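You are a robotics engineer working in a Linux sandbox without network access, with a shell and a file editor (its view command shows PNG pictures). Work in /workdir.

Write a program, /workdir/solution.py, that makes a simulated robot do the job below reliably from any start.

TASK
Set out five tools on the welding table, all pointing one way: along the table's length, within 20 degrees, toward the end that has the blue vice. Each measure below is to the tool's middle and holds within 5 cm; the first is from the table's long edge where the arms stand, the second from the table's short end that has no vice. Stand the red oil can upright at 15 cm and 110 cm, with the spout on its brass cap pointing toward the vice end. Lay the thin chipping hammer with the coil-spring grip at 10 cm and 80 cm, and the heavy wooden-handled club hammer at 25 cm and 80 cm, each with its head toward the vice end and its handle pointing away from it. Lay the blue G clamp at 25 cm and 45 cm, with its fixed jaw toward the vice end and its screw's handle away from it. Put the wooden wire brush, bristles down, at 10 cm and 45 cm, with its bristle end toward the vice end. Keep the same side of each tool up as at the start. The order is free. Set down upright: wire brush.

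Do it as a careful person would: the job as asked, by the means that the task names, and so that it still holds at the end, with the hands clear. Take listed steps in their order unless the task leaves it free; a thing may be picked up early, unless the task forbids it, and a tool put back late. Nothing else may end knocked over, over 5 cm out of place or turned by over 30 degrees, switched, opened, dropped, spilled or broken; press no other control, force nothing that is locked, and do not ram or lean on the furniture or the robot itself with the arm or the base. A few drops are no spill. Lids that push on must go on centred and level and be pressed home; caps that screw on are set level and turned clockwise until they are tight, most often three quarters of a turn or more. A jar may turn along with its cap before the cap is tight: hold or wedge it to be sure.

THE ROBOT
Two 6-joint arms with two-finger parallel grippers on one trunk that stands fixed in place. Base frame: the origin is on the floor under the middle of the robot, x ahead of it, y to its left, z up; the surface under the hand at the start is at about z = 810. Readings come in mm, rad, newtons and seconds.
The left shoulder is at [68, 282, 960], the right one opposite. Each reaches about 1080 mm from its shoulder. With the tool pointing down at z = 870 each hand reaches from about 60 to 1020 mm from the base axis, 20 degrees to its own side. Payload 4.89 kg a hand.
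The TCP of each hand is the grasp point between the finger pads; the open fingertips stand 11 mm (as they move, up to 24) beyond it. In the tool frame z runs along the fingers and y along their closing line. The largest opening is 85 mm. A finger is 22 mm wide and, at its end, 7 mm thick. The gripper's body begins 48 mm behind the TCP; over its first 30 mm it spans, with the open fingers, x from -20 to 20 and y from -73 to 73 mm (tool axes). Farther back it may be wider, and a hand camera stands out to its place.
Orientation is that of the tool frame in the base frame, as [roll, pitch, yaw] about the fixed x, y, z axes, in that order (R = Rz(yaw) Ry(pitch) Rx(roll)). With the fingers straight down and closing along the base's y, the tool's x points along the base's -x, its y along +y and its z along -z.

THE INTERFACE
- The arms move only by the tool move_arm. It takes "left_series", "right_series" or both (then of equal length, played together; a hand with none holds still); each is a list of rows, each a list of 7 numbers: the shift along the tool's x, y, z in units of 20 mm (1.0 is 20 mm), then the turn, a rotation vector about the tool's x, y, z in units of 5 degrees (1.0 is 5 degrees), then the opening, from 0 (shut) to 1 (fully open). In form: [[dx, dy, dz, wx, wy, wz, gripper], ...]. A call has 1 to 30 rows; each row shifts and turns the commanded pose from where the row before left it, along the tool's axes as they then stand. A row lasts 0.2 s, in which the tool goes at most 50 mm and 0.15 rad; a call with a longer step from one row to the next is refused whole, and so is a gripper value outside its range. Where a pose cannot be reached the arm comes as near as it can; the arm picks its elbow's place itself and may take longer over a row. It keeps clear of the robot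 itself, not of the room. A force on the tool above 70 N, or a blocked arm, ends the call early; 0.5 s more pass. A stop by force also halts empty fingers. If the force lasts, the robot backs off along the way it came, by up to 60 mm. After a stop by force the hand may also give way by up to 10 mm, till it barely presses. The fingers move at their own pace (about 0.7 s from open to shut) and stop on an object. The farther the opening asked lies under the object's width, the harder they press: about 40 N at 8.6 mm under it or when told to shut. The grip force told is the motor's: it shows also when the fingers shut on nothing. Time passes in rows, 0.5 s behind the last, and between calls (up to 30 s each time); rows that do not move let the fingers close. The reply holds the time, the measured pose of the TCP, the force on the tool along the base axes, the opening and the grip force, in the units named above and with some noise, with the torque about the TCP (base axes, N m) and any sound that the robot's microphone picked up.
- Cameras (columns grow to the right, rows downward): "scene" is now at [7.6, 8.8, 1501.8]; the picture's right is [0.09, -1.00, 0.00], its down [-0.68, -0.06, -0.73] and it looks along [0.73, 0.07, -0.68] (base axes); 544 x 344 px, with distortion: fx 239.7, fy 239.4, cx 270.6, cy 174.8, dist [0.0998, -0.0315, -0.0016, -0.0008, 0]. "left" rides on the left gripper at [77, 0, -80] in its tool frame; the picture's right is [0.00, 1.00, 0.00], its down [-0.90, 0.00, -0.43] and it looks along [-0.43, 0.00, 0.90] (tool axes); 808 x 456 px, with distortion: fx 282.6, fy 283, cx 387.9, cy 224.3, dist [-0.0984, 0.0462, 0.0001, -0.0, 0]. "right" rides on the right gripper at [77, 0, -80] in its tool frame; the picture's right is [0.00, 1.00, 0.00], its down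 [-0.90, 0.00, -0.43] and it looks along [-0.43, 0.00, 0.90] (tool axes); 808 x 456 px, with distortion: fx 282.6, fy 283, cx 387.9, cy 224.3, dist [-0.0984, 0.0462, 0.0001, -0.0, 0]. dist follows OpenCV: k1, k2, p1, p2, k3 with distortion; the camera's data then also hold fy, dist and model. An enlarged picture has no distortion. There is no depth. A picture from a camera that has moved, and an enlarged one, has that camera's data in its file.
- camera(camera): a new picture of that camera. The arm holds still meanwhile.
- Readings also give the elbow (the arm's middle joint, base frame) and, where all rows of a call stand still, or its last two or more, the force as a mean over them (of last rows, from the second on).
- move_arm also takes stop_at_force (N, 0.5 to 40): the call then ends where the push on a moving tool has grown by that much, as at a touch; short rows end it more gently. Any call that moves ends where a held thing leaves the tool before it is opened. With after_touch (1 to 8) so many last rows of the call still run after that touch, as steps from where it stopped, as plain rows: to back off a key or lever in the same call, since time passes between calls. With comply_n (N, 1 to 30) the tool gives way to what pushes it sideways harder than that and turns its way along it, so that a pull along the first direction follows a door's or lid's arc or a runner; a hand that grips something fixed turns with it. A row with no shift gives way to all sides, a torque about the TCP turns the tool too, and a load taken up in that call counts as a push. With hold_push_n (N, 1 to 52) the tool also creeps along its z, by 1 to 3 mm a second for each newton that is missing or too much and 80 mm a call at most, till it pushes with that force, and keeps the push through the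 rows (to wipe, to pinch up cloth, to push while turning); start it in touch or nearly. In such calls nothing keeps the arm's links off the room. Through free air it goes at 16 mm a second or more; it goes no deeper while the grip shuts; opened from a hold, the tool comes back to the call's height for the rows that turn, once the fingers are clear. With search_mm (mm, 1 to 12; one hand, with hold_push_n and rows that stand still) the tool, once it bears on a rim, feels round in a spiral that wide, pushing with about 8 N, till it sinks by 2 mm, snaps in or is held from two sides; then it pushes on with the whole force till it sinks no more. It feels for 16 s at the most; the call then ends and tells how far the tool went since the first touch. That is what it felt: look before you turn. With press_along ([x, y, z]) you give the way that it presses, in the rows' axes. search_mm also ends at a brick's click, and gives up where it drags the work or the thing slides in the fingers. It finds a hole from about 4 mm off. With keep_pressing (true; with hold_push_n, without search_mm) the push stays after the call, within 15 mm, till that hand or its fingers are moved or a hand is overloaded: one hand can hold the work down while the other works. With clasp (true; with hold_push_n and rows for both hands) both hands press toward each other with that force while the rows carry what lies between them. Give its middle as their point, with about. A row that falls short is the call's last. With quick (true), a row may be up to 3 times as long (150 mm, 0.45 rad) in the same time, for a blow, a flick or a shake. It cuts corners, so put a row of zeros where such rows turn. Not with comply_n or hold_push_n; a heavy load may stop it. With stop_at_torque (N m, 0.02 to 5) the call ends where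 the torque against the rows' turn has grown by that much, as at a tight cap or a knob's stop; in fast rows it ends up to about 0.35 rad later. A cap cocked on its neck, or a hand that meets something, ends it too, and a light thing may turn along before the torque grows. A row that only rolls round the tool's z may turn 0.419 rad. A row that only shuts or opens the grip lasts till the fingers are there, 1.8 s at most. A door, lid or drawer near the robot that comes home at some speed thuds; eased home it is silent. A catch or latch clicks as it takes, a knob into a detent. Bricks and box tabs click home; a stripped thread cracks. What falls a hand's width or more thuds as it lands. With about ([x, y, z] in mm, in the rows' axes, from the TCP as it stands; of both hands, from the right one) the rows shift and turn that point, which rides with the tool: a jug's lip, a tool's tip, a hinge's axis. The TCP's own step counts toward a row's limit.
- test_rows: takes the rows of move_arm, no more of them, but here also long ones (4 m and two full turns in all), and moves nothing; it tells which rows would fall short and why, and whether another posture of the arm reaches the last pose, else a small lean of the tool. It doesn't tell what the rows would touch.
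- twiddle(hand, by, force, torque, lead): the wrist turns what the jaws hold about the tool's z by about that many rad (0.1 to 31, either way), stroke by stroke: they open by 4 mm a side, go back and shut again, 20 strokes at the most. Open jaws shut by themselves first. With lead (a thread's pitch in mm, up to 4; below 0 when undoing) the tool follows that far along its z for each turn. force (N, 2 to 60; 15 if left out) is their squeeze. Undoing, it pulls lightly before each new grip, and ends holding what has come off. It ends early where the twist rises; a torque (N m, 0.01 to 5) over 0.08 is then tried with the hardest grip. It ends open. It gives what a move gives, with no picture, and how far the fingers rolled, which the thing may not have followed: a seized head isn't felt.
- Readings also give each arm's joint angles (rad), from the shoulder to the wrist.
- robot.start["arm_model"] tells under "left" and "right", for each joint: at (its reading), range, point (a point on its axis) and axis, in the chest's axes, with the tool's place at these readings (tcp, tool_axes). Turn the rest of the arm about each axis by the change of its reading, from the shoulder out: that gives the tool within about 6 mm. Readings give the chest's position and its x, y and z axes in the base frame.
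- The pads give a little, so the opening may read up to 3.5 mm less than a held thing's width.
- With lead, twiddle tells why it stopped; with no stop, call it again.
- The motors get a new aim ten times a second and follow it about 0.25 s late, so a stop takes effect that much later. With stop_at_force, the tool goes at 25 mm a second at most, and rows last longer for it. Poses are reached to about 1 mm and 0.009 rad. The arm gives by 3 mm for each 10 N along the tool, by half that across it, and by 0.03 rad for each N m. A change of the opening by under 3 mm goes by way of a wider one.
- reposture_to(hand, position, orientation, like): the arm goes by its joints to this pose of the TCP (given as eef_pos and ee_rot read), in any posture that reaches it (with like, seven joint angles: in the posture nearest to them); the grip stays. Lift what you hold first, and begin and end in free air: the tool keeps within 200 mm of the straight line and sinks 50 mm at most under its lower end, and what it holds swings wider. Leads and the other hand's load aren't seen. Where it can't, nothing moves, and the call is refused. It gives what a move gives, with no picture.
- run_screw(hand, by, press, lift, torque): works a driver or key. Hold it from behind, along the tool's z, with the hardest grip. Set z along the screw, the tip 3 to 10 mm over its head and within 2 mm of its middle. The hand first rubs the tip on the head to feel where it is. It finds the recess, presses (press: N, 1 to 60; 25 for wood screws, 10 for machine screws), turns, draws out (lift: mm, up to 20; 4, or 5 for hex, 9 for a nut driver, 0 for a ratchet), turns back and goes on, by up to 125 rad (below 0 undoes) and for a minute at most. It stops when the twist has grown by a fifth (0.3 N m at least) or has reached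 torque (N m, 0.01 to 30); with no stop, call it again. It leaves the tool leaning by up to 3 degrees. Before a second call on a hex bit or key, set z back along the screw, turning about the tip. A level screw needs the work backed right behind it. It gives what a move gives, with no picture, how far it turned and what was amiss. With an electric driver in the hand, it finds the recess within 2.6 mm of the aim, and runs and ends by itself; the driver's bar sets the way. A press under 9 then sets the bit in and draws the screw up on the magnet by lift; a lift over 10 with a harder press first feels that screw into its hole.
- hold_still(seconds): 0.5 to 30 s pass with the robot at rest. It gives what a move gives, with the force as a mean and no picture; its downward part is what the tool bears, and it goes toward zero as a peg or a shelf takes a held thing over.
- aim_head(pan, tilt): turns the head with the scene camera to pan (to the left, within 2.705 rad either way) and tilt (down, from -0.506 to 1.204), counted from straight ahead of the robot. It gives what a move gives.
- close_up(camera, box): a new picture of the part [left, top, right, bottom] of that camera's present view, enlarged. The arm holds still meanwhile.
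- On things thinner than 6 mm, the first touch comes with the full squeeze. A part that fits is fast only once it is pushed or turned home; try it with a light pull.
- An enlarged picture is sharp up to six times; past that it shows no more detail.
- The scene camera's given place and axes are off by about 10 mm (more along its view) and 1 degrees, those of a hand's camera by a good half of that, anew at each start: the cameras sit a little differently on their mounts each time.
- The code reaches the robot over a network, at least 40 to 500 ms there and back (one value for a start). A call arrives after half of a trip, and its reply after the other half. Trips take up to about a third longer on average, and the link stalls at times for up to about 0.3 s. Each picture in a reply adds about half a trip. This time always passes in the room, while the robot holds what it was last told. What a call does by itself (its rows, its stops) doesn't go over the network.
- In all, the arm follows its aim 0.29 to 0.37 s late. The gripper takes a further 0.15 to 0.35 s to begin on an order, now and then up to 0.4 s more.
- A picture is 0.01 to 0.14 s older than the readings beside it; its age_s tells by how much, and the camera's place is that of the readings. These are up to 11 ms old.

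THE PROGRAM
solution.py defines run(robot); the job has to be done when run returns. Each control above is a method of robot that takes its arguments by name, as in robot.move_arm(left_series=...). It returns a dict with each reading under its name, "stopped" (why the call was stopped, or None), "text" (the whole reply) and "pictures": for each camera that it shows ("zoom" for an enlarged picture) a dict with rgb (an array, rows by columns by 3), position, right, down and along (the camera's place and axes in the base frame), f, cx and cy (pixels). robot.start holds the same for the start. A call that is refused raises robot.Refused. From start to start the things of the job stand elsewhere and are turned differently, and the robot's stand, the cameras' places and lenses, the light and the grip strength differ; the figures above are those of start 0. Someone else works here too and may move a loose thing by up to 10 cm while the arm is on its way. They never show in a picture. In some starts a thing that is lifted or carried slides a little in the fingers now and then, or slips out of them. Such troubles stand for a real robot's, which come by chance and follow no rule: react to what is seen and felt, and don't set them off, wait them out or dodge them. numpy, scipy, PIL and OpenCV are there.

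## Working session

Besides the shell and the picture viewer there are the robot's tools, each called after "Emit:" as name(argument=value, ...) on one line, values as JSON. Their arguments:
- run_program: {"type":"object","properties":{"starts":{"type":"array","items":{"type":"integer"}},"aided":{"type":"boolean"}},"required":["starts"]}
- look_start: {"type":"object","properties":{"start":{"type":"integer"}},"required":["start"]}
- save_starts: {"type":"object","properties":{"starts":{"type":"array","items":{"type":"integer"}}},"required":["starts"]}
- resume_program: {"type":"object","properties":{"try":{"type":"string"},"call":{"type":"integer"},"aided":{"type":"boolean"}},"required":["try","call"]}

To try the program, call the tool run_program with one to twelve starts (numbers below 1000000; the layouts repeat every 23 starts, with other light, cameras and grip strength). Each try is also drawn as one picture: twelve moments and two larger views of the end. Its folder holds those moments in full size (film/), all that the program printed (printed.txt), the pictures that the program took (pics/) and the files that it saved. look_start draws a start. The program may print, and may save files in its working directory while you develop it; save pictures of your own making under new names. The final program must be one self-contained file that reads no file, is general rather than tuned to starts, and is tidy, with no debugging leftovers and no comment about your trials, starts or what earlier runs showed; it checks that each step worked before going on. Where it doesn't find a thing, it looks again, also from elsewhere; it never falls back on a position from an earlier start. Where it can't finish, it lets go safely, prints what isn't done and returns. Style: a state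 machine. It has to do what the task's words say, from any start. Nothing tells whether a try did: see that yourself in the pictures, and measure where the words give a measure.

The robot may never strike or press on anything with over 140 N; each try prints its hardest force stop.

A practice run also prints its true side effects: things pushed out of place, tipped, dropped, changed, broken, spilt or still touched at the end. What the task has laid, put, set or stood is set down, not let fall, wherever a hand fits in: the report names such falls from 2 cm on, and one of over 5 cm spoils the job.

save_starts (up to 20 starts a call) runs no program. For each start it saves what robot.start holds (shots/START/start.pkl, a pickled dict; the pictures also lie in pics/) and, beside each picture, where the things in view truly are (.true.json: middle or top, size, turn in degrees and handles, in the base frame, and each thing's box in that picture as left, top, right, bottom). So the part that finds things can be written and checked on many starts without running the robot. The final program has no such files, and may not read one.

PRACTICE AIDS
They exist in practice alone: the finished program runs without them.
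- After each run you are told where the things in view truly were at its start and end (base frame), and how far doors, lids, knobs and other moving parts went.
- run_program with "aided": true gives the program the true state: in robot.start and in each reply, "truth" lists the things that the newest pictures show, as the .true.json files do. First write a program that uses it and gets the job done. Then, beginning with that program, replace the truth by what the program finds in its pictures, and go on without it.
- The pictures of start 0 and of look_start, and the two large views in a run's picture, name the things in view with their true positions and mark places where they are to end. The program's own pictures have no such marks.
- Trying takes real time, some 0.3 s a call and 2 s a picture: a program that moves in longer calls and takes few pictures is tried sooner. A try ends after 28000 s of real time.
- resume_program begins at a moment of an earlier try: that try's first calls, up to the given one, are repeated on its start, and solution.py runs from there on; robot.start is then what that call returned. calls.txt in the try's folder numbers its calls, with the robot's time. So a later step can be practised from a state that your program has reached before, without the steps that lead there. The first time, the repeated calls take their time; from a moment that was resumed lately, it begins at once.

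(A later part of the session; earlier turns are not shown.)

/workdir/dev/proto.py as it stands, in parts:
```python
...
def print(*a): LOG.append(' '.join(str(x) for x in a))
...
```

Emit:
run_program(starts=[9913,11895,13874,16543,18660,20870])

```text
start 9913: the program ran to its end; ended at 296 s after 161 calls; force stops 0; side effects: none; picture: runs/020_start9913/film.png
truly, at the start (base frame, mm): oil can middle [577.0, -285.0, 903.0], turned 169.0 degrees; welding table top [830.0, -200.0, 810.0], turned -90.0 degrees; chipping hammer middle [785.0, -68.0, 822.0], turned 0.0 degrees; club hammer middle [610.0, 185.0, 830.0], turned -91.0 degrees; g clamp middle [835.0, 491.0, 823.0], turned 145.0 degrees; wire brush middle [900.0, 250.0, 830.0], turned -115.0 degrees; cotton rag middle [580.0, 580.0, 813.0]; stem beam clamp lever middle [860.0, -213.0, 918.0], turned to 0.0 degrees (shut 0.0, open 60.0); stem beam clamp arm middle [860.0, -275.0, 869.0], turned to 0.0 degrees (shut -2.0, open 82.0)
truly, at the end (base frame, mm): oil can middle [582.0, -384.0, 903.0], turned 90.0 degrees; welding table top [830.0, -200.0, 810.0], turned -90.0 degrees; chipping hammer middle [532.0, -85.0, 822.0], turned -90.0 degrees; club hammer middle [683.0, -87.0, 830.0], turned -90.0 degrees; g clamp middle [681.0, 266.0, 823.0], turned -90.0 degrees; wire brush middle [532.0, 266.0, 830.0], turned -90.0 degrees; square offcut middle [550.0, -650.0, 830.0], turned -90.0 degrees; square offcut middle [550.0, -750.0, 830.0], turned -90.0 degrees; cotton rag middle [580.0, 580.0, 813.0]
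truly, parts that move: stem beam clamp lever turns from 0 (shut) to 60 (open) degrees: 0 at the start, 0 to 0 on the way, 0 at the end; stem beam clamp arm turns from -2 (shut) to 82 (open) degrees: 0 at the start, 0 to 0 on the way, 0 at the end; head beam clamp arm turns from -2 (shut) to 82 (open) degrees: 0 at the start, 0 to 0 on the way, 0 at the end; head beam clamp lever turns from 0 (shut) to 60 (open) degrees: 0 at the start, 0 to 0 on the way, 0 at the end; torch trigger slides from 0 (shut) to 5 (open) mm: -0 at the start, -0 to -0 on the way, -0 at the end; earth clamp magnet switch turns from 0 (shut) to 90 (open) degrees: 0 at the start, 0 to 0 on the way, 0 at the end; square end beam clamp arm turns from -2 (shut) to 82 (open) degrees: 0 at the start, 0 to 0 on the way, 0 at the end; square end beam clamp lever turns from 0 (shut) to 60 (open) degrees: 0 at the start, 0 to 0 on the way, 0 at the end
All five tools are set out.

start 11895: the program ran to its end; ended at 319 s after 177 calls; force stops 0; side effects: none; picture: runs/020_start11895/film.png
truly, at the start (base frame, mm): oil can middle [700.0, -330.0, 903.0], turned 30.0 degrees; welding table top [780.0, -150.0, 810.0], turned -90.0 degrees; chipping hammer middle [761.0, -65.0, 822.0], turned 153.0 degrees; club hammer middle [660.0, 130.0, 830.0], turned 0.0 degrees; g clamp middle [543.0, 467.0, 823.0], turned -8.0 degrees; wire brush middle [850.0, 300.0, 830.0], turned -115.0 degrees; stem beam clamp lever middle [810.0, -163.0, 918.0], turned to 0.0 degrees (shut 0.0, open 60.0); stem beam clamp arm middle [810.0, -225.0, 869.0], turned to 0.0 degrees (shut -2.0, open 82.0); spattered gas nozzle middle [702.0, -412.0, 827.0], turned -120.0 degrees; clamped stem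 beam middle [849.0, -240.0, 830.0], turned 0.0 degrees; cotton rag middle [530.0, 630.0, 813.0]
truly, at the end (base frame, mm): oil can middle [532.0, -332.0, 903.0], turned 90.0 degrees; welding table top [780.0, -150.0, 810.0], turned -90.0 degrees; chipping hammer middle [481.0, -35.0, 822.0], turned -90.0 degrees; club hammer middle [632.0, -37.0, 830.0], turned -90.0 degrees; g clamp middle [632.0, 318.0, 823.0], turned -90.0 degrees; wire brush middle [481.0, 316.0, 830.0], turned -90.0 degrees; square offcut middle [500.0, -600.0, 830.0], turned -90.0 degrees; square offcut middle [500.0, -700.0, 830.0], turned -90.0 degrees; cotton rag middle [530.0, 630.0, 813.0]; thick plate middle [500.0, -850.0, 815.0], turned -90.0 degrees; test plate middle [690.0, -650.0, 812.0], turned -86.0 degrees
truly, parts that move: stem beam clamp lever turns from 0 (shut) to 60 (open) degrees: 0 at the start, 0 to 0 on the way, 0 at the end; stem beam clamp arm turns from -2 (shut) to 82 (open) degrees: 0 at the start, 0 to 0 on the way, 0 at the end; head beam clamp arm turns from -2 (shut) to 82 (open) degrees: 0 at the start, 0 to 0 on the way, 0 at the end; head beam clamp lever turns from 0 (shut) to 60 (open) degrees: 0 at the start, 0 to 0 on the way, 0 at the end; earth clamp magnet switch turns from 0 (shut) to 90 (open) degrees: 0 at the start, 0 to 0 on the way, 0 at the end; torch trigger slides from 0 (shut) to 5 (open) mm: -0 at the start, -0 to -0 on the way, -0 at the end; square end beam clamp arm turns from -2 (shut) to 82 (open) degrees: 0 at the start, 0 to 0 on the way, 0 at the end; square end beam clamp lever turns from 0 (shut) to 60 (open) degrees: 0 at the start, 0 to 0 on the way, 0 at the end
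G clamp: no longer seen between the fingers
All five tools are set out.

start 13874: the program ran to its end; ended at 324 s after 161 calls; force stops 0; side effects: none; picture: runs/020_start13874/film.png
truly, at the start (base frame, mm): oil can middle [569.0, -207.0, 903.0], turned -170.0 degrees; welding table top [730.0, -200.0, 810.0], turned -90.0 degrees; chipping hammer middle [685.0, -68.0, 822.0], turned 0.0 degrees; club hammer middle [575.0, 114.0, 830.0], turned 11.0 degrees; g clamp middle [487.0, 404.0, 823.0], turned -152.0 degrees; wire brush middle [800.0, 250.0, 830.0], turned -115.0 degrees; stem beam clamp lever middle [760.0, -213.0, 918.0], turned to 0.0 degrees (shut 0.0, open 60.0); stem beam clamp arm middle [760.0, -275.0, 869.0], turned to 0.0 degrees (shut -2.0, open 82.0); clamped stem beam middle [799.0, -290.0, 830.0], turned 0.0 degrees; spare gas nozzle middle [820.0, 70.0, 836.0], turned -90.0 degrees; square end beam clamp arm middle [935.0, 160.0, 869.0], turned to 0.0 degrees (shut -2.0, open 82.0); square end beam middle [920.0, 233.0, 830.0], turned -90.0 degrees; spattered gas nozzle middle [652.0, -462.0, 827.0], turned -120.0 degrees; square end beam clamp lever middle [997.0, 160.0, 918.0], turned to 0.0 degrees (shut 0.0, open 60.0)
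truly, at the end (base frame, mm): oil can middle [481.0, -380.0, 903.0], turned 90.0 degrees; welding table top [730.0, -200.0, 810.0], turned -90.0 degrees; chipping hammer middle [433.0, -85.0, 822.0], turned -90.0 degrees; club hammer middle [583.0, -87.0, 830.0], turned -90.0 degrees; g clamp middle [581.0, 268.0, 823.0], turned -90.0 degrees; wire brush middle [431.0, 268.0, 830.0], turned -90.0 degrees; square offcut middle [450.0, -650.0, 830.0], turned -90.0 degrees; cotton rag middle [480.0, 580.0, 813.0]; square offcut middle [450.0, -750.0, 830.0], turned -90.0 degrees; test plate middle [640.0, -700.0, 812.0], turned -86.0 degrees; spattered gas nozzle middle [652.0, -462.0, 827.0], turned -120.0 degrees; torch trigger middle [711.0, -607.0, 827.0], slid to -0.0 (shut 0.0, open 5.0); welding torch middle [707.0, -605.0, 827.0], turned -120.0 degrees
truly, parts that move: stem beam clamp lever turns from 0 (shut) to 60 (open) degrees: 0 at the start, 0 to 0 on the way, 0 at the end; stem beam clamp arm turns from -2 (shut) to 82 (open) degrees: 0 at the start, 0 to 0 on the way, 0 at the end; square end beam clamp arm turns from -2 (shut) to 82 (open) degrees: 0 at the start, 0 to 0 on the way, 0 at the end; square end beam clamp lever turns from 0 (shut) to 60 (open) degrees: 0 at the start, 0 to 0 on the way, 0 at the end; torch trigger slides from 0 (shut) to 5 (open) mm: -0 at the start, -0 to -0 on the way, -0 at the end; head beam clamp arm turns from -2 (shut) to 82 (open) degrees: 0 at the start, 0 to 0 on the way, 0 at the end; head beam clamp lever turns from 0 (shut) to 60 (open) degrees: 0 at the start, 0 to 0 on the way, 0 at the end; earth clamp magnet switch turns from 0 (shut) to 90 (open) degrees: 0 at the start, 0 to 0 on the way, 0 at the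 end
All five tools are set out.

start 16543: the program ran to its end; ended at 305 s after 161 calls; force stops 0; side effects: none; picture: runs/020_start16543/film.png
truly, at the start (base frame, mm): oil can middle [668.0, -329.0, 903.0], turned 175.0 degrees; welding table top [730.0, -150.0, 810.0], turned -90.0 degrees; chipping hammer middle [625.0, -76.0, 822.0], turned 34.0 degrees; club hammer middle [615.0, 231.0, 830.0], turned -62.0 degrees; g clamp middle [600.0, 460.0, 823.0], turned 175.0 degrees; wire brush middle [820.0, 414.0, 830.0], turned -105.0 degrees; stem beam clamp lever middle [760.0, -163.0, 918.0], turned to 0.0 degrees (shut 0.0, open 60.0); stem beam clamp arm middle [760.0, -225.0, 869.0], turned to 0.0 degrees (shut -2.0, open 82.0); spattered gas nozzle middle [652.0, -412.0, 827.0], turned -120.0 degrees; clamped stem beam middle [799.0, -240.0, 830.0], turned 0.0 degrees; head beam clamp arm middle [935.0, -160.0, 869.0], turned to 0.0 degrees (shut -2.0, open 82.0)
truly, at the end (base frame, mm): oil can middle [480.0, -328.0, 903.0], turned 90.0 degrees; welding table top [730.0, -150.0, 810.0], turned -90.0 degrees; chipping hammer middle [431.0, -33.0, 822.0], turned -90.0 degrees; club hammer middle [580.0, -36.0, 830.0], turned -90.0 degrees; g clamp middle [582.0, 319.0, 823.0], turned -90.0 degrees; wire brush middle [432.0, 319.0, 830.0], turned -90.0 degrees; square offcut middle [450.0, -600.0, 830.0], turned -90.0 degrees; square offcut middle [450.0, -700.0, 830.0], turned -90.0 degrees; cotton rag middle [480.0, 630.0, 813.0]; test plate middle [640.0, -650.0, 812.0], turned -86.0 degrees; thick plate middle [450.0, -850.0, 815.0], turned -90.0 degrees; torch trigger middle [711.0, -557.0, 827.0], slid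 to -0.0 (shut 0.0, open 5.0); spattered gas nozzle middle [652.0, -412.0, 827.0], turned -120.0 degrees; welding torch middle [707.0, -555.0, 827.0], turned -120.0 degrees
truly, parts that move: stem beam clamp lever turns from 0 (shut) to 60 (open) degrees: 0 at the start, 0 to 0 on the way, 0 at the end; stem beam clamp arm turns from -2 (shut) to 82 (open) degrees: 0 at the start, 0 to 0 on the way, 0 at the end; head beam clamp arm turns from -2 (shut) to 82 (open) degrees: 0 at the start, 0 to 0 on the way, 0 at the end; torch trigger slides from 0 (shut) to 5 (open) mm: -0 at the start, -0 to -0 on the way, -0 at the end; head beam clamp lever turns from 0 (shut) to 60 (open) degrees: 0 at the start, 0 to 0 on the way, 0 at the end; earth clamp magnet switch turns from 0 (shut) to 90 (open) degrees: 0 at the start, 0 to 0 on the way, 0 at the end; voltage dial turns from -120 (shut) to 120 (open) degrees: 0 at the start, 0 to 0 on the way, 0 at the end; square end beam clamp arm turns from -2 (shut) to 82 (open) degrees: 0 at the start, 0 to 0 on the way, 0 at the end
All five tools are set out.

start 18660: the program ran to its end; ended at 365 s after 185 calls; force stops 0; side effects: none; picture: runs/020_start18660/film.png
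truly, at the start (base frame, mm): oil can middle [616.0, -357.0, 903.0], turned -165.0 degrees; welding table top [780.0, -250.0, 810.0], turned -90.0 degrees; chipping hammer middle [604.0, -158.0, 822.0], turned 19.0 degrees; club hammer middle [597.0, 106.0, 830.0], turned -45.0 degrees; g clamp middle [549.0, 384.0, 823.0], turned -180.0 degrees; wire brush middle [841.0, 312.0, 830.0], turned -60.0 degrees; stem beam clamp lever middle [810.0, -263.0, 918.0], turned to 0.0 degrees (shut 0.0, open 60.0); stem beam clamp arm middle [810.0, -325.0, 869.0], turned to 0.0 degrees (shut -2.0, open 82.0); spattered gas nozzle middle [702.0, -512.0, 827.0], turned -120.0 degrees; clamped stem beam middle [849.0, -340.0, 830.0], turned 0.0 degrees; cotton rag middle [530.0, 530.0, 813.0]
truly, at the end (base frame, mm): oil can middle [533.0, -428.0, 903.0], turned 90.0 degrees; welding table top [780.0, -250.0, 810.0], turned -90.0 degrees; chipping hammer middle [483.0, -133.0, 822.0], turned -90.0 degrees; club hammer middle [632.0, -134.0, 830.0], turned -90.0 degrees; g clamp middle [633.0, 220.0, 823.0], turned -90.0 degrees; wire brush middle [481.0, 215.0, 830.0], turned -90.0 degrees; square offcut middle [500.0, -700.0, 830.0], turned -90.0 degrees; cotton rag middle [530.0, 530.0, 813.0]; square offcut middle [500.0, -800.0, 830.0], turned -90.0 degrees; spattered gas nozzle middle [702.0, -512.0, 827.0], turned -120.0 degrees
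truly, parts that move: stem beam clamp lever turns from 0 (shut) to 60 (open) degrees: 0 at the start, 0 to 0 on the way, 0 at the end; stem beam clamp arm turns from -2 (shut) to 82 (open) degrees: 0 at the start, 0 to 0 on the way, 0 at the end; head beam clamp arm turns from -2 (shut) to 82 (open) degrees: 0 at the start, 0 to 0 on the way, 0 at the end; head beam clamp lever turns from 0 (shut) to 60 (open) degrees: 0 at the start, 0 to 0 on the way, 0 at the end; square end beam clamp arm turns from -2 (shut) to 82 (open) degrees: 0 at the start, 0 to 0 on the way, 0 at the end; square end beam clamp lever turns from 0 (shut) to 60 (open) degrees: 0 at the start, 0 to 0 on the way, 0 at the end; earth clamp magnet switch turns from 0 (shut) to 90 (open) degrees: 0 at the start, 0 to 0 on the way, 0 at the end; torch trigger slides from 0 (shut) to 5 (open) mm: -0 at the start, -0 to -0 on the way, -0 at the end
oil can: the fingers stand at 18 mm, not at its 40 mm
All five tools are set out.

start 20870: the program ran to its end; ended at 419 s after 228 calls; force stops 0; side effects: none; picture: runs/020_start20870/film.png
truly, at the start (base frame, mm): oil can middle [544.0, -356.0, 903.0], turned -178.0 degrees; welding table top [730.0, -250.0, 810.0], turned -90.0 degrees; chipping hammer middle [592.0, -164.0, 822.0], turned -167.0 degrees; club hammer middle [568.0, 46.0, 830.0], turned 170.0 degrees; g clamp middle [693.0, 498.0, 823.0], turned -9.0 degrees; wire brush middle [853.0, 253.0, 830.0], turned 85.0 degrees; stem beam clamp lever middle [760.0, -263.0, 918.0], turned to 0.0 degrees (shut 0.0, open 60.0); stem beam clamp arm middle [760.0, -325.0, 869.0], turned to 0.0 degrees (shut -2.0, open 82.0); cotton rag middle [480.0, 530.0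, 813.0]; clamped stem beam middle [799.0, -340.0, 830.0], turned 0.0 degrees; spattered gas nozzle middle [652.0, -512.0, 827.0], turned -120.0 degrees
truly, at the end (base frame, mm): oil can middle [482.0, -430.0, 903.0], turned 90.0 degrees; welding table top [730.0, -250.0, 810.0], turned -90.0 degrees; chipping hammer middle [432.0, -133.0, 822.0], turned -90.0 degrees; club hammer middle [583.0, -134.0, 830.0], turned -90.0 degrees; g clamp middle [581.0, 219.0, 823.0], turned -90.0 degrees; wire brush middle [432.0, 214.0, 830.0], turned -90.0 degrees; square offcut middle [450.0, -700.0, 830.0], turned -90.0 degrees; cotton rag middle [480.0, 530.0, 813.0]; square offcut middle [450.0, -800.0, 830.0], turned -90.0 degrees; spattered gas nozzle middle [652.0, -512.0, 827.0], turned -120.0 degrees; test plate middle [640.0, -750.0, 812.0], turned -86.0 degrees; torch trigger middle [711.0, -657.0, 827.0], slid to -0.0 (shut 0.0, open 5.0)
truly, parts that move: stem beam clamp lever turns from 0 (shut) to 60 (open) degrees: 0 at the start, 0 to 0 on the way, 0 at the end; stem beam clamp arm turns from -2 (shut) to 82 (open) degrees: 0 at the start, 0 to 0 on the way, 0 at the end; torch trigger slides from 0 (shut) to 5 (open) mm: -0 at the start, -0 to -0 on the way, -0 at the end; head beam clamp lever turns from 0 (shut) to 60 (open) degrees: 0 at the start, 0 to 0 on the way, 0 at the end; head beam clamp arm turns from -2 (shut) to 82 (open) degrees: 0 at the start, 0 to 0 on the way, 0 at the end; square end beam clamp lever turns from 0 (shut) to 60 (open) degrees: 0 at the start, 0 to 0 on the way, 0 at the end; square end beam clamp arm turns from -2 (shut) to 82 (open) degrees: 0 at the start, 0 to 0 on the way, 0 at the end; earth clamp magnet switch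 turns from 0 (shut) to 90 (open) degrees: 0 at the start, 0 to 0 on the way, 0 at the end
chipping hammer: no longer seen between the fingers
wire brush: stopped in row 10 (left hand): the held thing left the tool; the commanded pose is now the measured one
wire brush: stopped in row 7 (left hand): the held thing left the tool; the commanded pose is now the measured one
All five tools are set out.
```

Emit:
run_program(starts=[23309,25702,28143,30536,32883,35230,37669])

```text
start 23309: the program ran to its end; ended at 402 s after 209 calls; force stops 0; side effects: none; picture: runs/021_start23309/film.png
truly, at the start (base frame, mm): oil can middle [750.0, -380.0, 903.0], turned 30.0 degrees; welding table top [830.0, -200.0, 810.0], turned -90.0 degrees; chipping hammer middle [770.0, -114.0, 822.0], turned -170.0 degrees; club hammer middle [665.0, 146.0, 830.0], turned -13.0 degrees; g clamp middle [874.0, 533.0, 823.0], turned 40.0 degrees; wire brush middle [937.0, 252.0, 830.0], turned 92.0 degrees; stem beam clamp lever middle [860.0, -213.0, 918.0], turned to 0.0 degrees (shut 0.0, open 60.0); cotton rag middle [580.0, 580.0, 813.0]; stem beam clamp arm middle [860.0, -275.0, 869.0], turned to 0.0 degrees (shut -2.0, open 82.0)
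truly, at the end (base frame, mm): oil can middle [582.0, -386.0, 903.0], turned 90.0 degrees; welding table top [830.0, -200.0, 810.0], turned -90.0 degrees; chipping hammer middle [532.0, -84.0, 822.0], turned -90.0 degrees; club hammer middle [683.0, -86.0, 830.0], turned -90.0 degrees; g clamp middle [682.0, 267.0, 823.0], turned -90.0 degrees; wire brush middle [532.0, 266.0, 830.0], turned -91.0 degrees; square offcut middle [550.0, -650.0, 830.0], turned -90.0 degrees; square offcut middle [550.0, -750.0, 830.0], turned -90.0 degrees; cotton rag middle [580.0, 580.0, 813.0]
truly, parts that move: stem beam clamp lever turns from 0 (shut) to 60 (open) degrees: 0 at the start, 0 to 0 on the way, 0 at the end; stem beam clamp arm turns from -2 (shut) to 82 (open) degrees: 0 at the start, 0 to 0 on the way, 0 at the end; head beam clamp arm turns from -2 (shut) to 82 (open) degrees: 0 at the start, 0 to 0 on the way, 0 at the end; head beam clamp lever turns from 0 (shut) to 60 (open) degrees: 0 at the start, 0 to 0 on the way, 0 at the end; torch trigger slides from 0 (shut) to 5 (open) mm: -0 at the start, -0 to -0 on the way, -0 at the end; earth clamp magnet switch turns from 0 (shut) to 90 (open) degrees: 0 at the start, 0 to 0 on the way, 0 at the end; square end beam clamp arm turns from -2 (shut) to 82 (open) degrees: 0 at the start, 0 to 0 on the way, 0 at the end; square end beam clamp lever turns from 0 (shut) to 60 (open) degrees: 0 at the start, 0 to 0 on the way, 0 at the end
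chipping hammer: stopped in row 7 (right hand): the held thing left the tool; the commanded pose is now the measured one
wire brush: stopped in row 13 (left hand): the held thing left the tool; the commanded pose is now the measured one
All five tools are set out.

start 25702: the program ran to its end; ended at 336 s after 161 calls; force stops 0; side effects: none; picture: runs/021_start25702/film.png
truly, at the start (base frame, mm): oil can middle [665.0, -350.0, 903.0], turned -154.0 degrees; welding table top [830.0, -200.0, 810.0], turned -90.0 degrees; chipping hammer middle [720.0, -125.0, 822.0], turned -1.0 degrees; club hammer middle [628.0, 172.0, 830.0], turned -36.0 degrees; g clamp middle [603.0, 411.0, 823.0], turned -152.0 degrees; wire brush middle [891.0, 329.0, 830.0], turned 104.0 degrees; cotton rag middle [580.0, 580.0, 813.0]; stem beam clamp lever middle [860.0, -213.0, 918.0], turned to 0.0 degrees (shut 0.0, open 60.0); stem beam clamp arm middle [860.0, -275.0, 869.0], turned to 0.0 degrees (shut -2.0, open 82.0); spattered gas nozzle middle [752.0, -462.0, 827.0], turned -120.0 degrees; clamped stem beam middle [899.0, -290.0, 830.0], turned 0.0 degrees
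truly, at the end (base frame, mm): oil can middle [582.0, -377.0, 903.0], turned 89.0 degrees; welding table top [830.0, -200.0, 810.0], turned -90.0 degrees; chipping hammer middle [532.0, -81.0, 822.0], turned -90.0 degrees; club hammer middle [683.0, -85.0, 830.0], turned -90.0 degrees; g clamp middle [682.0, 270.0, 823.0], turned -90.0 degrees; wire brush middle [532.0, 268.0, 830.0], turned -90.0 degrees; square offcut middle [550.0, -650.0, 830.0], turned -90.0 degrees; square offcut middle [550.0, -750.0, 830.0], turned -90.0 degrees; cotton rag middle [580.0, 580.0, 813.0]
truly, parts that move: stem beam clamp lever turns from 0 (shut) to 60 (open) degrees: 0 at the start, 0 to 0 on the way, 0 at the end; stem beam clamp arm turns from -2 (shut) to 82 (open) degrees: 0 at the start, 0 to 0 on the way, 0 at the end; head beam clamp arm turns from -2 (shut) to 82 (open) degrees: 0 at the start, 0 to 0 on the way, 0 at the end; head beam clamp lever turns from 0 (shut) to 60 (open) degrees: 0 at the start, 0 to 0 on the way, 0 at the end; torch trigger slides from 0 (shut) to 5 (open) mm: -0 at the start, -0 to -0 on the way, -0 at the end; earth clamp magnet switch turns from 0 (shut) to 90 (open) degrees: 0 at the start, 0 to 0 on the way, 0 at the end; square end beam clamp arm turns from -2 (shut) to 82 (open) degrees: 0 at the start, 0 to 0 on the way, 0 at the end; square end beam clamp lever turns from 0 (shut) to 60 (open) degrees: 0 at the start, 0 to 0 on the way, 0 at the end
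All five tools are set out.

start 28143: the program ran to its end; ended at 412 s after 189 calls; force stops 0; side effects: none; picture: runs/021_start28143/film.png
truly, at the start (base frame, mm): oil can middle [700.0, -330.0, 903.0], turned 30.0 degrees; welding table top [780.0, -150.0, 810.0], turned -90.0 degrees; chipping hammer middle [653.0, -32.0, 822.0], turned 7.0 degrees; club hammer middle [632.0, 225.0, 830.0], turned -111.0 degrees; g clamp middle [716.0, 491.0, 823.0], turned -157.0 degrees; wire brush middle [915.0, 372.0, 830.0], turned 87.0 degrees; stem beam clamp lever middle [810.0, -163.0, 918.0], turned to 0.0 degrees (shut 0.0, open 60.0); stem beam clamp arm middle [810.0, -225.0, 869.0], turned to 0.0 degrees (shut -2.0, open 82.0); clamped stem beam middle [849.0, -240.0, 830.0], turned 0.0 degrees; spattered gas nozzle middle [702.0, -412.0, 827.0], turned -120.0 degrees; spare gas nozzle middle [870.0, 120.0, 836.0], turned -90.0 degrees; cotton rag middle [530.0, 630.0, 813.0]; head beam clamp arm middle [985.0, -160.0, 869.0], turned to 0.0 degrees (shut -2.0, open 82.0); square end beam middle [970.0, 283.0, 830.0], turned -90.0 degrees; square end beam clamp arm middle [985.0, 210.0, 869.0], turned to 0.0 degrees (shut -2.0, open 82.0); clamped head beam middle [970.0, -230.0, 830.0], turned -90.0 degrees
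truly, at the end (base frame, mm): oil can middle [533.0, -333.0, 903.0], turned 90.0 degrees; welding table top [780.0, -150.0, 810.0], turned -90.0 degrees; chipping hammer middle [480.0, -39.0, 822.0], turned -90.0 degrees; club hammer middle [630.0, -36.0, 830.0], turned -90.0 degrees; g clamp middle [628.0, 318.0, 823.0], turned -90.0 degrees; wire brush middle [480.0, 316.0, 830.0], turned -90.0 degrees; square offcut middle [500.0, -600.0, 830.0], turned -90.0 degrees; square offcut middle [500.0, -700.0, 830.0], turned -90.0 degrees; cotton rag middle [530.0, 630.0, 813.0]; thick plate middle [500.0, -850.0, 815.0], turned -90.0 degrees; test plate middle [690.0, -650.0, 812.0], turned -86.0 degrees
truly, parts that move: stem beam clamp lever turns from 0 (shut) to 60 (open) degrees: 0 at the start, 0 to 0 on the way, 0 at the end; stem beam clamp arm turns from -2 (shut) to 82 (open) degrees: 0 at the start, 0 to 0 on the way, 0 at the end; head beam clamp arm turns from -2 (shut) to 82 (open) degrees: 0 at the start, 0 to 0 on the way, 0 at the end; square end beam clamp arm turns from -2 (shut) to 82 (open) degrees: 0 at the start, 0 to 0 on the way, 0 at the end; head beam clamp lever turns from 0 (shut) to 60 (open) degrees: 0 at the start, 0 to 0 on the way, 0 at the end; earth clamp magnet switch turns from 0 (shut) to 90 (open) degrees: 0 at the start, 0 to 0 on the way, 0 at the end; torch trigger slides from 0 (shut) to 5 (open) mm: -0 at the start, -0 to -0 on the way, -0 at the end; square end beam clamp lever turns from 0 (shut) to 60 (open) degrees: 0 at the start, 0 to 0 on the way, 0 at the end
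chipping hammer: no longer seen between the fingers
All five tools are set out.

start 30536: the program ran to its end; ended at 309 s after 161 calls; force stops 0; side effects: none; picture: runs/021_start30536/film.png
truly, at the start (base frame, mm): oil can middle [609.0, -382.0, 903.0], turned -91.0 degrees; welding table top [780.0, -250.0, 810.0], turned -90.0 degrees; chipping hammer middle [699.0, -149.0, 822.0], turned 180.0 degrees; club hammer middle [725.0, 77.0, 830.0], turned -106.0 degrees; g clamp middle [822.0, 524.0, 823.0], turned -44.0 degrees; wire brush middle [912.0, 239.0, 830.0], turned -94.0 degrees; stem beam clamp lever middle [810.0, -263.0, 918.0], turned to 0.0 degrees (shut 0.0, open 60.0); stem beam clamp arm middle [810.0, -325.0, 869.0], turned to 0.0 degrees (shut -2.0, open 82.0); clamped stem beam middle [849.0, -340.0, 830.0], turned 0.0 degrees; spare gas nozzle middle [870.0, 20.0, 836.0], turned -90.0 degrees; cotton rag middle [530.0, 530.0, 813.0]; spattered gas nozzle middle [702.0, -512.0, 827.0], turned -120.0 degrees
truly, at the end (base frame, mm): oil can middle [533.0, -429.0, 903.0], turned 90.0 degrees; welding table top [780.0, -250.0, 810.0], turned -90.0 degrees; chipping hammer middle [482.0, -134.0, 822.0], turned -90.0 degrees; club hammer middle [631.0, -138.0, 830.0], turned -90.0 degrees; g clamp middle [629.0, 218.0, 823.0], turned -90.0 degrees; wire brush middle [484.0, 216.0, 830.0], turned -90.0 degrees; square offcut middle [500.0, -700.0, 830.0], turned -90.0 degrees; cotton rag middle [530.0, 530.0, 813.0]; square offcut middle [500.0, -800.0, 830.0], turned -90.0 degrees; spattered gas nozzle middle [702.0, -512.0, 827.0], turned -120.0 degrees; test plate middle [690.0, -750.0, 812.0],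 turned -86.0 degrees
truly, parts that move: stem beam clamp lever turns from 0 (shut) to 60 (open) degrees: 0 at the start, 0 to 0 on the way, 0 at the end; stem beam clamp arm turns from -2 (shut) to 82 (open) degrees: 0 at the start, 0 to 0 on the way, 0 at the end; head beam clamp arm turns from -2 (shut) to 82 (open) degrees: 0 at the start, 0 to 0 on the way, 0 at the end; head beam clamp lever turns from 0 (shut) to 60 (open) degrees: 0 at the start, 0 to 0 on the way, 0 at the end; square end beam clamp arm turns from -2 (shut) to 82 (open) degrees: 0 at the start, 0 to 0 on the way, 0 at the end; square end beam clamp lever turns from 0 (shut) to 60 (open) degrees: 0 at the start, 0 to 0 on the way, 0 at the end; earth clamp magnet switch turns from 0 (shut) to 90 (open) degrees: 0 at the start, 0 to 0 on the way, 0 at the end; torch trigger slides from 0 (shut) to 5 (open) mm: -0 at the start, -0 to -0 on the way, -0 at the end
All five tools are set out.

start 32883: the program ran to its end; ended at 288 s after 161 calls; force stops 0; side effects: none; picture: runs/021_start32883/film.png
truly, at the start (base frame, mm): oil can middle [615.0, -300.0, 903.0], turned 7.0 degrees; welding table top [780.0, -200.0, 810.0], turned -90.0 degrees; chipping hammer middle [759.0, -83.0, 822.0], turned 16.0 degrees; club hammer middle [487.0, 122.0, 830.0], turned -20.0 degrees; g clamp middle [789.0, 506.0, 823.0], turned -48.0 degrees; wire brush middle [850.0, 250.0, 830.0], turned -115.0 degrees; cotton rag middle [530.0, 580.0, 813.0]; stem beam clamp lever middle [810.0, -213.0, 918.0], turned to 0.0 degrees (shut 0.0, open 60.0); stem beam clamp arm middle [810.0, -275.0, 869.0], turned to 0.0 degrees (shut -2.0, open 82.0); spattered gas nozzle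 middle [702.0, -462.0, 827.0], turned -120.0 degrees; clamped stem beam middle [849.0, -290.0, 830.0], turned 0.0 degrees; square end beam middle [970.0, 233.0, 830.0], turned -90.0 degrees
truly, at the end (base frame, mm): oil can middle [529.0, -383.0, 903.0], turned 90.0 degrees; welding table top [780.0, -200.0, 810.0], turned -90.0 degrees; chipping hammer middle [481.0, -86.0, 822.0], turned -91.0 degrees; club hammer middle [631.0, -87.0, 830.0], turned -91.0 degrees; g clamp middle [631.0, 271.0, 823.0], turned -90.0 degrees; wire brush middle [484.0, 269.0, 830.0], turned -90.0 degrees; square offcut middle [500.0, -650.0, 830.0], turned -90.0 degrees; square offcut middle [500.0, -750.0, 830.0], turned -90.0 degrees; cotton rag middle [530.0, 580.0, 813.0]; test plate middle [690.0, -700.0, 812.0], turned -86.0 degrees
truly, parts that move: stem beam clamp lever turns from 0 (shut) to 60 (open) degrees: 0 at the start, 0 to 0 on the way, 0 at the end; stem beam clamp arm turns from -2 (shut) to 82 (open) degrees: 0 at the start, 0 to 0 on the way, 0 at the end; head beam clamp arm turns from -2 (shut) to 82 (open) degrees: 0 at the start, 0 to 0 on the way, 0 at the end; head beam clamp lever turns from 0 (shut) to 60 (open) degrees: 0 at the start, 0 to 0 on the way, 0 at the end; earth clamp magnet switch turns from 0 (shut) to 90 (open) degrees: 0 at the start, 0 to 0 on the way, 0 at the end; torch trigger slides from 0 (shut) to 5 (open) mm: -0 at the start, -0 to -0 on the way, -0 at the end; square end beam clamp arm turns from -2 (shut) to 82 (open) degrees: 0 at the start, 0 to 0 on the way, 0 at the end; square end beam clamp lever turns from 0 (shut) to 60 (open) degrees: 0 at the start, 0 to 0 on the way, 0 at the end
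All five tools are set out.

start 35230: the program ran to its end; ended at 320 s after 177 calls; force stops 0; side effects: none; picture: runs/021_start35230/film.png
truly, at the start (base frame, mm): oil can middle [750.0, -380.0, 903.0], turned 30.0 degrees; welding table top [830.0, -200.0, 810.0], turned -90.0 degrees; chipping hammer middle [686.0, -101.0, 822.0], turned -124.0 degrees; club hammer middle [637.0, 236.0, 830.0], turned -61.0 degrees; g clamp middle [806.0, 561.0, 823.0], turned 178.0 degrees; wire brush middle [840.0, 205.0, 830.0], turned -95.0 degrees; stem beam clamp lever middle [860.0, -213.0, 918.0], turned to 0.0 degrees (shut 0.0, open 60.0); stem beam clamp arm middle [860.0, -275.0, 869.0], turned to 0.0 degrees (shut -2.0, open 82.0); spare gas nozzle middle [920.0, 70.0, 836.0], turned -90.0 degrees; cotton rag middle [580.0, 580.0, 813.0]; spattered gas nozzle middle [752.0, -462.0, 827.0], turned -120.0 degrees; square end beam middle [1020.0, 234.0, 830.0], turned -90.0 degrees; square end beam clamp arm middle [1035.0, 160.0, 869.0], turned to 0.0 degrees (shut -2.0, open 82.0)
truly, at the end (base frame, mm): oil can middle [580.0, -380.0, 903.0], turned 89.0 degrees; welding table top [830.0, -200.0, 810.0], turned -90.0 degrees; chipping hammer middle [532.0, -83.0, 822.0], turned -90.0 degrees; club hammer middle [682.0, -84.0, 830.0], turned -90.0 degrees; g clamp middle [683.0, 268.0, 823.0], turned -90.0 degrees; wire brush middle [533.0, 268.0, 830.0], turned -90.0 degrees; square offcut middle [550.0, -650.0, 830.0], turned -90.0 degrees; square offcut middle [550.0, -750.0, 830.0], turned -90.0 degrees; cotton rag middle [580.0, 580.0, 813.0]
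truly, parts that move: stem beam clamp lever turns from 0 (shut) to 60 (open) degrees: 0 at the start, 0 to 0 on the way, 0 at the end; stem beam clamp arm turns from -2 (shut) to 82 (open) degrees: 0 at the start, 0 to 0 on the way, 0 at the end; square end beam clamp arm turns from -2 (shut) to 82 (open) degrees: 0 at the start, 0 to 0 on the way, 0 at the end; head beam clamp arm turns from -2 (shut) to 82 (open) degrees: 0 at the start, 0 to 0 on the way, 0 at the end; head beam clamp lever turns from 0 (shut) to 60 (open) degrees: 0 at the start, 0 to 0 on the way, 0 at the end; torch trigger slides from 0 (shut) to 5 (open) mm: -0 at the start, -0 to -0 on the way, -0 at the end; earth clamp magnet switch turns from 0 (shut) to 90 (open) degrees: 0 at the start, 0 to 0 on the way, 0 at the end; square end beam clamp lever turns from 0 (shut) to 60 (open) degrees: 0 at the start, 0 to 0 on the way, 0 at the end
chipping hammer: no longer seen between the fingers
All five tools are set out.

start 37669: the program ran to its end; ended at 303 s after 161 calls; force stops 0; side effects: none; picture: runs/021_start37669/film.png
truly, at the start (base frame, mm): oil can middle [491.0, -264.0, 903.0], turned 156.0 degrees; welding table top [730.0, -200.0, 810.0], turned -90.0 degrees; chipping hammer middle [741.0, -96.0, 822.0], turned -171.0 degrees; club hammer middle [570.0, 164.0, 830.0], turned -49.0 degrees; g clamp middle [735.0, 523.0, 823.0], turned -130.0 degrees; wire brush middle [800.0, 250.0, 830.0], turned -115.0 degrees; stem beam clamp lever middle [760.0, -213.0, 918.0], turned to 0.0 degrees (shut 0.0, open 60.0); stem beam clamp arm middle [760.0, -275.0, 869.0], turned to 0.0 degrees (shut -2.0, open 82.0); spare gas nozzle middle [820.0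, 70.0, 836.0], turned -90.0 degrees; clamped stem beam middle [799.0, -290.0, 830.0], turned 0.0 degrees; square end beam middle [920.0, 233.0, 830.0], turned -90.0 degrees; square end beam clamp arm middle [935.0, 160.0, 869.0], turned to 0.0 degrees (shut -2.0, open 82.0); square end beam clamp lever middle [997.0, 160.0, 918.0], turned to 0.0 degrees (shut 0.0, open 60.0); cotton rag middle [480.0, 580.0, 813.0]; spattered gas nozzle middle [652.0, -462.0, 827.0], turned -120.0 degrees
truly, at the end (base frame, mm): oil can middle [482.0, -380.0, 903.0], turned 90.0 degrees; welding table top [730.0, -200.0, 810.0], turned -90.0 degrees; chipping hammer middle [434.0, -85.0, 822.0], turned -90.0 degrees; club hammer middle [582.0, -86.0, 830.0], turned -90.0 degrees; g clamp middle [581.0, 268.0, 823.0], turned -90.0 degrees; wire brush middle [431.0, 267.0, 830.0], turned -90.0 degrees; square offcut middle [450.0, -650.0, 830.0], turned -90.0 degrees; cotton rag middle [480.0, 580.0, 813.0]; square offcut middle [450.0, -750.0, 830.0], turned -90.0 degrees; test plate middle [640.0, -700.0, 812.0], turned -86.0 degrees; spattered gas nozzle middle [652.0, -462.0, 827.0], turned -120.0 degrees; torch trigger middle [711.0, -607.0, 827.0], slid to -0.0 (shut 0.0, open 5.0)
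truly, parts that move: stem beam clamp lever turns from 0 (shut) to 60 (open) degrees: 0 at the start, 0 to 0 on the way, 0 at the end; stem beam clamp arm turns from -2 (shut) to 82 (open) degrees: 0 at the start, 0 to 0 on the way, 0 at the end; square end beam clamp arm turns from -2 (shut) to 82 (open) degrees: 0 at the start, 0 to 0 on the way, 0 at the end; square end beam clamp lever turns from 0 (shut) to 60 (open) degrees: 0 at the start, 0 to 0 on the way, 0 at the end; torch trigger slides from 0 (shut) to 5 (open) mm: -0 at the start, -0 to -0 on the way, -0 at the end; head beam clamp arm turns from -2 (shut) to 82 (open) degrees: 0 at the start, 0 to 0 on the way, 0 at the end; head beam clamp lever turns from 0 (shut) to 60 (open) degrees: 0 at the start, 0 to 0 on the way, 0 at the end; earth clamp magnet switch turns from 0 (shut) to 90 (open) degrees: 0 at the start, 0 to 0 on the way, 0 at the end
All five tools are set out.
```

View /workdir/runs/020_start18660/film.png

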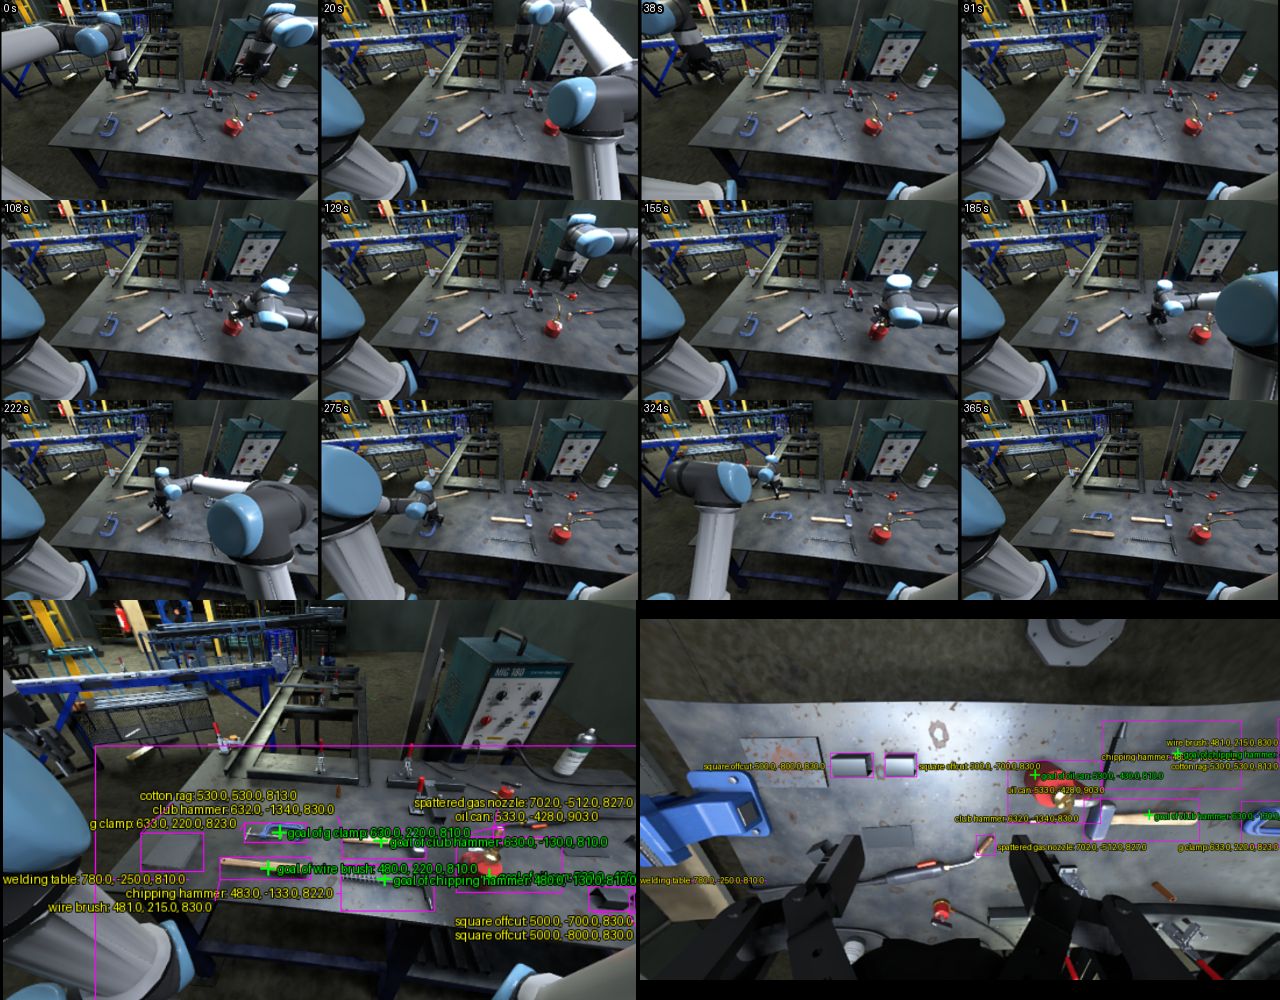

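```bash
cd /workdir && python - <<'E'
# table top, then can, chip, club, clamp, brush (x,y,yaw) as reported "truly at the end"
R={9913:((830,-200),(582,-384,90),(532,-85,-90),(683,-87,-90),(681,266,-90),(532,266,-90)),
11895:((780,-150),(532,-332,90),(481,-35,-90),(632,-37,-90),(632,318,-90),(481,316,-90)),
13874:((730,-200),(481,-380,90),(433,-85,-90),(583,-87,-90),(581,268,-90),(431,268,-90)),
16543:((730,-150),(480,-328,90),(431,-33,-90),(580,-36,-90),(582,319,-90),(432,319,-90)),
18660:((780,-250),(533,-428,90),(483,-133,-90),(632,-134,-90),(633,220,-90),(481,215,-90)),
20870:((730,-250),(482,-430,90),(432,-133,-90),(583,-134,-90),(581,219,-90),(432,214,-90)),
23309:((830,-200),(582,-386,90),(532,-84,-90),(683,-86,-90),(682,267,-90),(532,266,-91)),
25702:((830,-200),(582,-377,89),(532,-81,-90),(683,-85,-90),(682,270,-90),(532,268,-90)),
28143:((780,-150),(533,-333,90),(480,-39,-90),(630,-36,-90),(628,318,-90),(480,316,-90)),
30536:((780,-250),(533,-429,90),(482,-134,-90),(631,-138,-90),(629,218,-90),(484,216,-90)),
32883:((780,-200),(529,-383,90),(481,-86,-91),(631,-87,-91),(631,271,-90),(484,269,-90)),
35230:((830,-200),(580,-380,89),(532,-83,-90),(682,-84,-90),(683,268,-90),(533,268,-90)),
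37669:((730,-200),(482,-380,90),(434,-85,-90),(582,-86,-90),(581,268,-90),(431,267,-90))}
G=[(150,1100,90),(100,800,-90),(250,800,-90),(250,450,-90),(100,450,-90)]
import math
for s,(t,*P) in R.items():
    print(s,round(max(math.hypot(p[0]-(t[0]-400+g[0]),p[1]-(t[1]+920-g[1])) for p,g in zip(P,G)),1),max(abs(p[2]-g[2]) for p,g in zip(P,G)))
E
for d in runs/020_* runs/021_*; do cmp -s $d/solution.py solution.py || echo differs $d; done
cat runs/020_*/printed.txt runs/021_*/printed.txt | sed 's/stopped in row.*hand)//' | sort | uniq -c
grep -nE "open\(|pickle|truth|harness|imwrite|sleep|TODO" solution.py; md5sum solution.py; tail -5 solution.py
```

```text
9913 7.6 0
11895 7.3 0
13874 7.6 0
16543 6.0 0
18660 5.1 0
20870 6.3 0
23309 6.7 1
25702 5.8 1
28143 9.0 0
30536 8.1 0
32883 7.1 1
35230 4.5 1
37669 6.4 0
     13 All five tools are set out.
      1 G clamp: no longer seen between the fingers
      1 chipping hammer: : the held thing left the tool; the commanded pose is now the measured one
      3 chipping hammer: no longer seen between the fingers
      1 oil can: the fingers stand at 18 mm, not at its 40 mm
      3 wire brush: : the held thing left the tool; the commanded pose is now the measured one
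80287af703a91702d46dca02b96c95e6  solution.py
        print("Not done: " + ", ".join(left) if left else "All five tools are set out.")


def run(robot):
    Job(robot).run()
```

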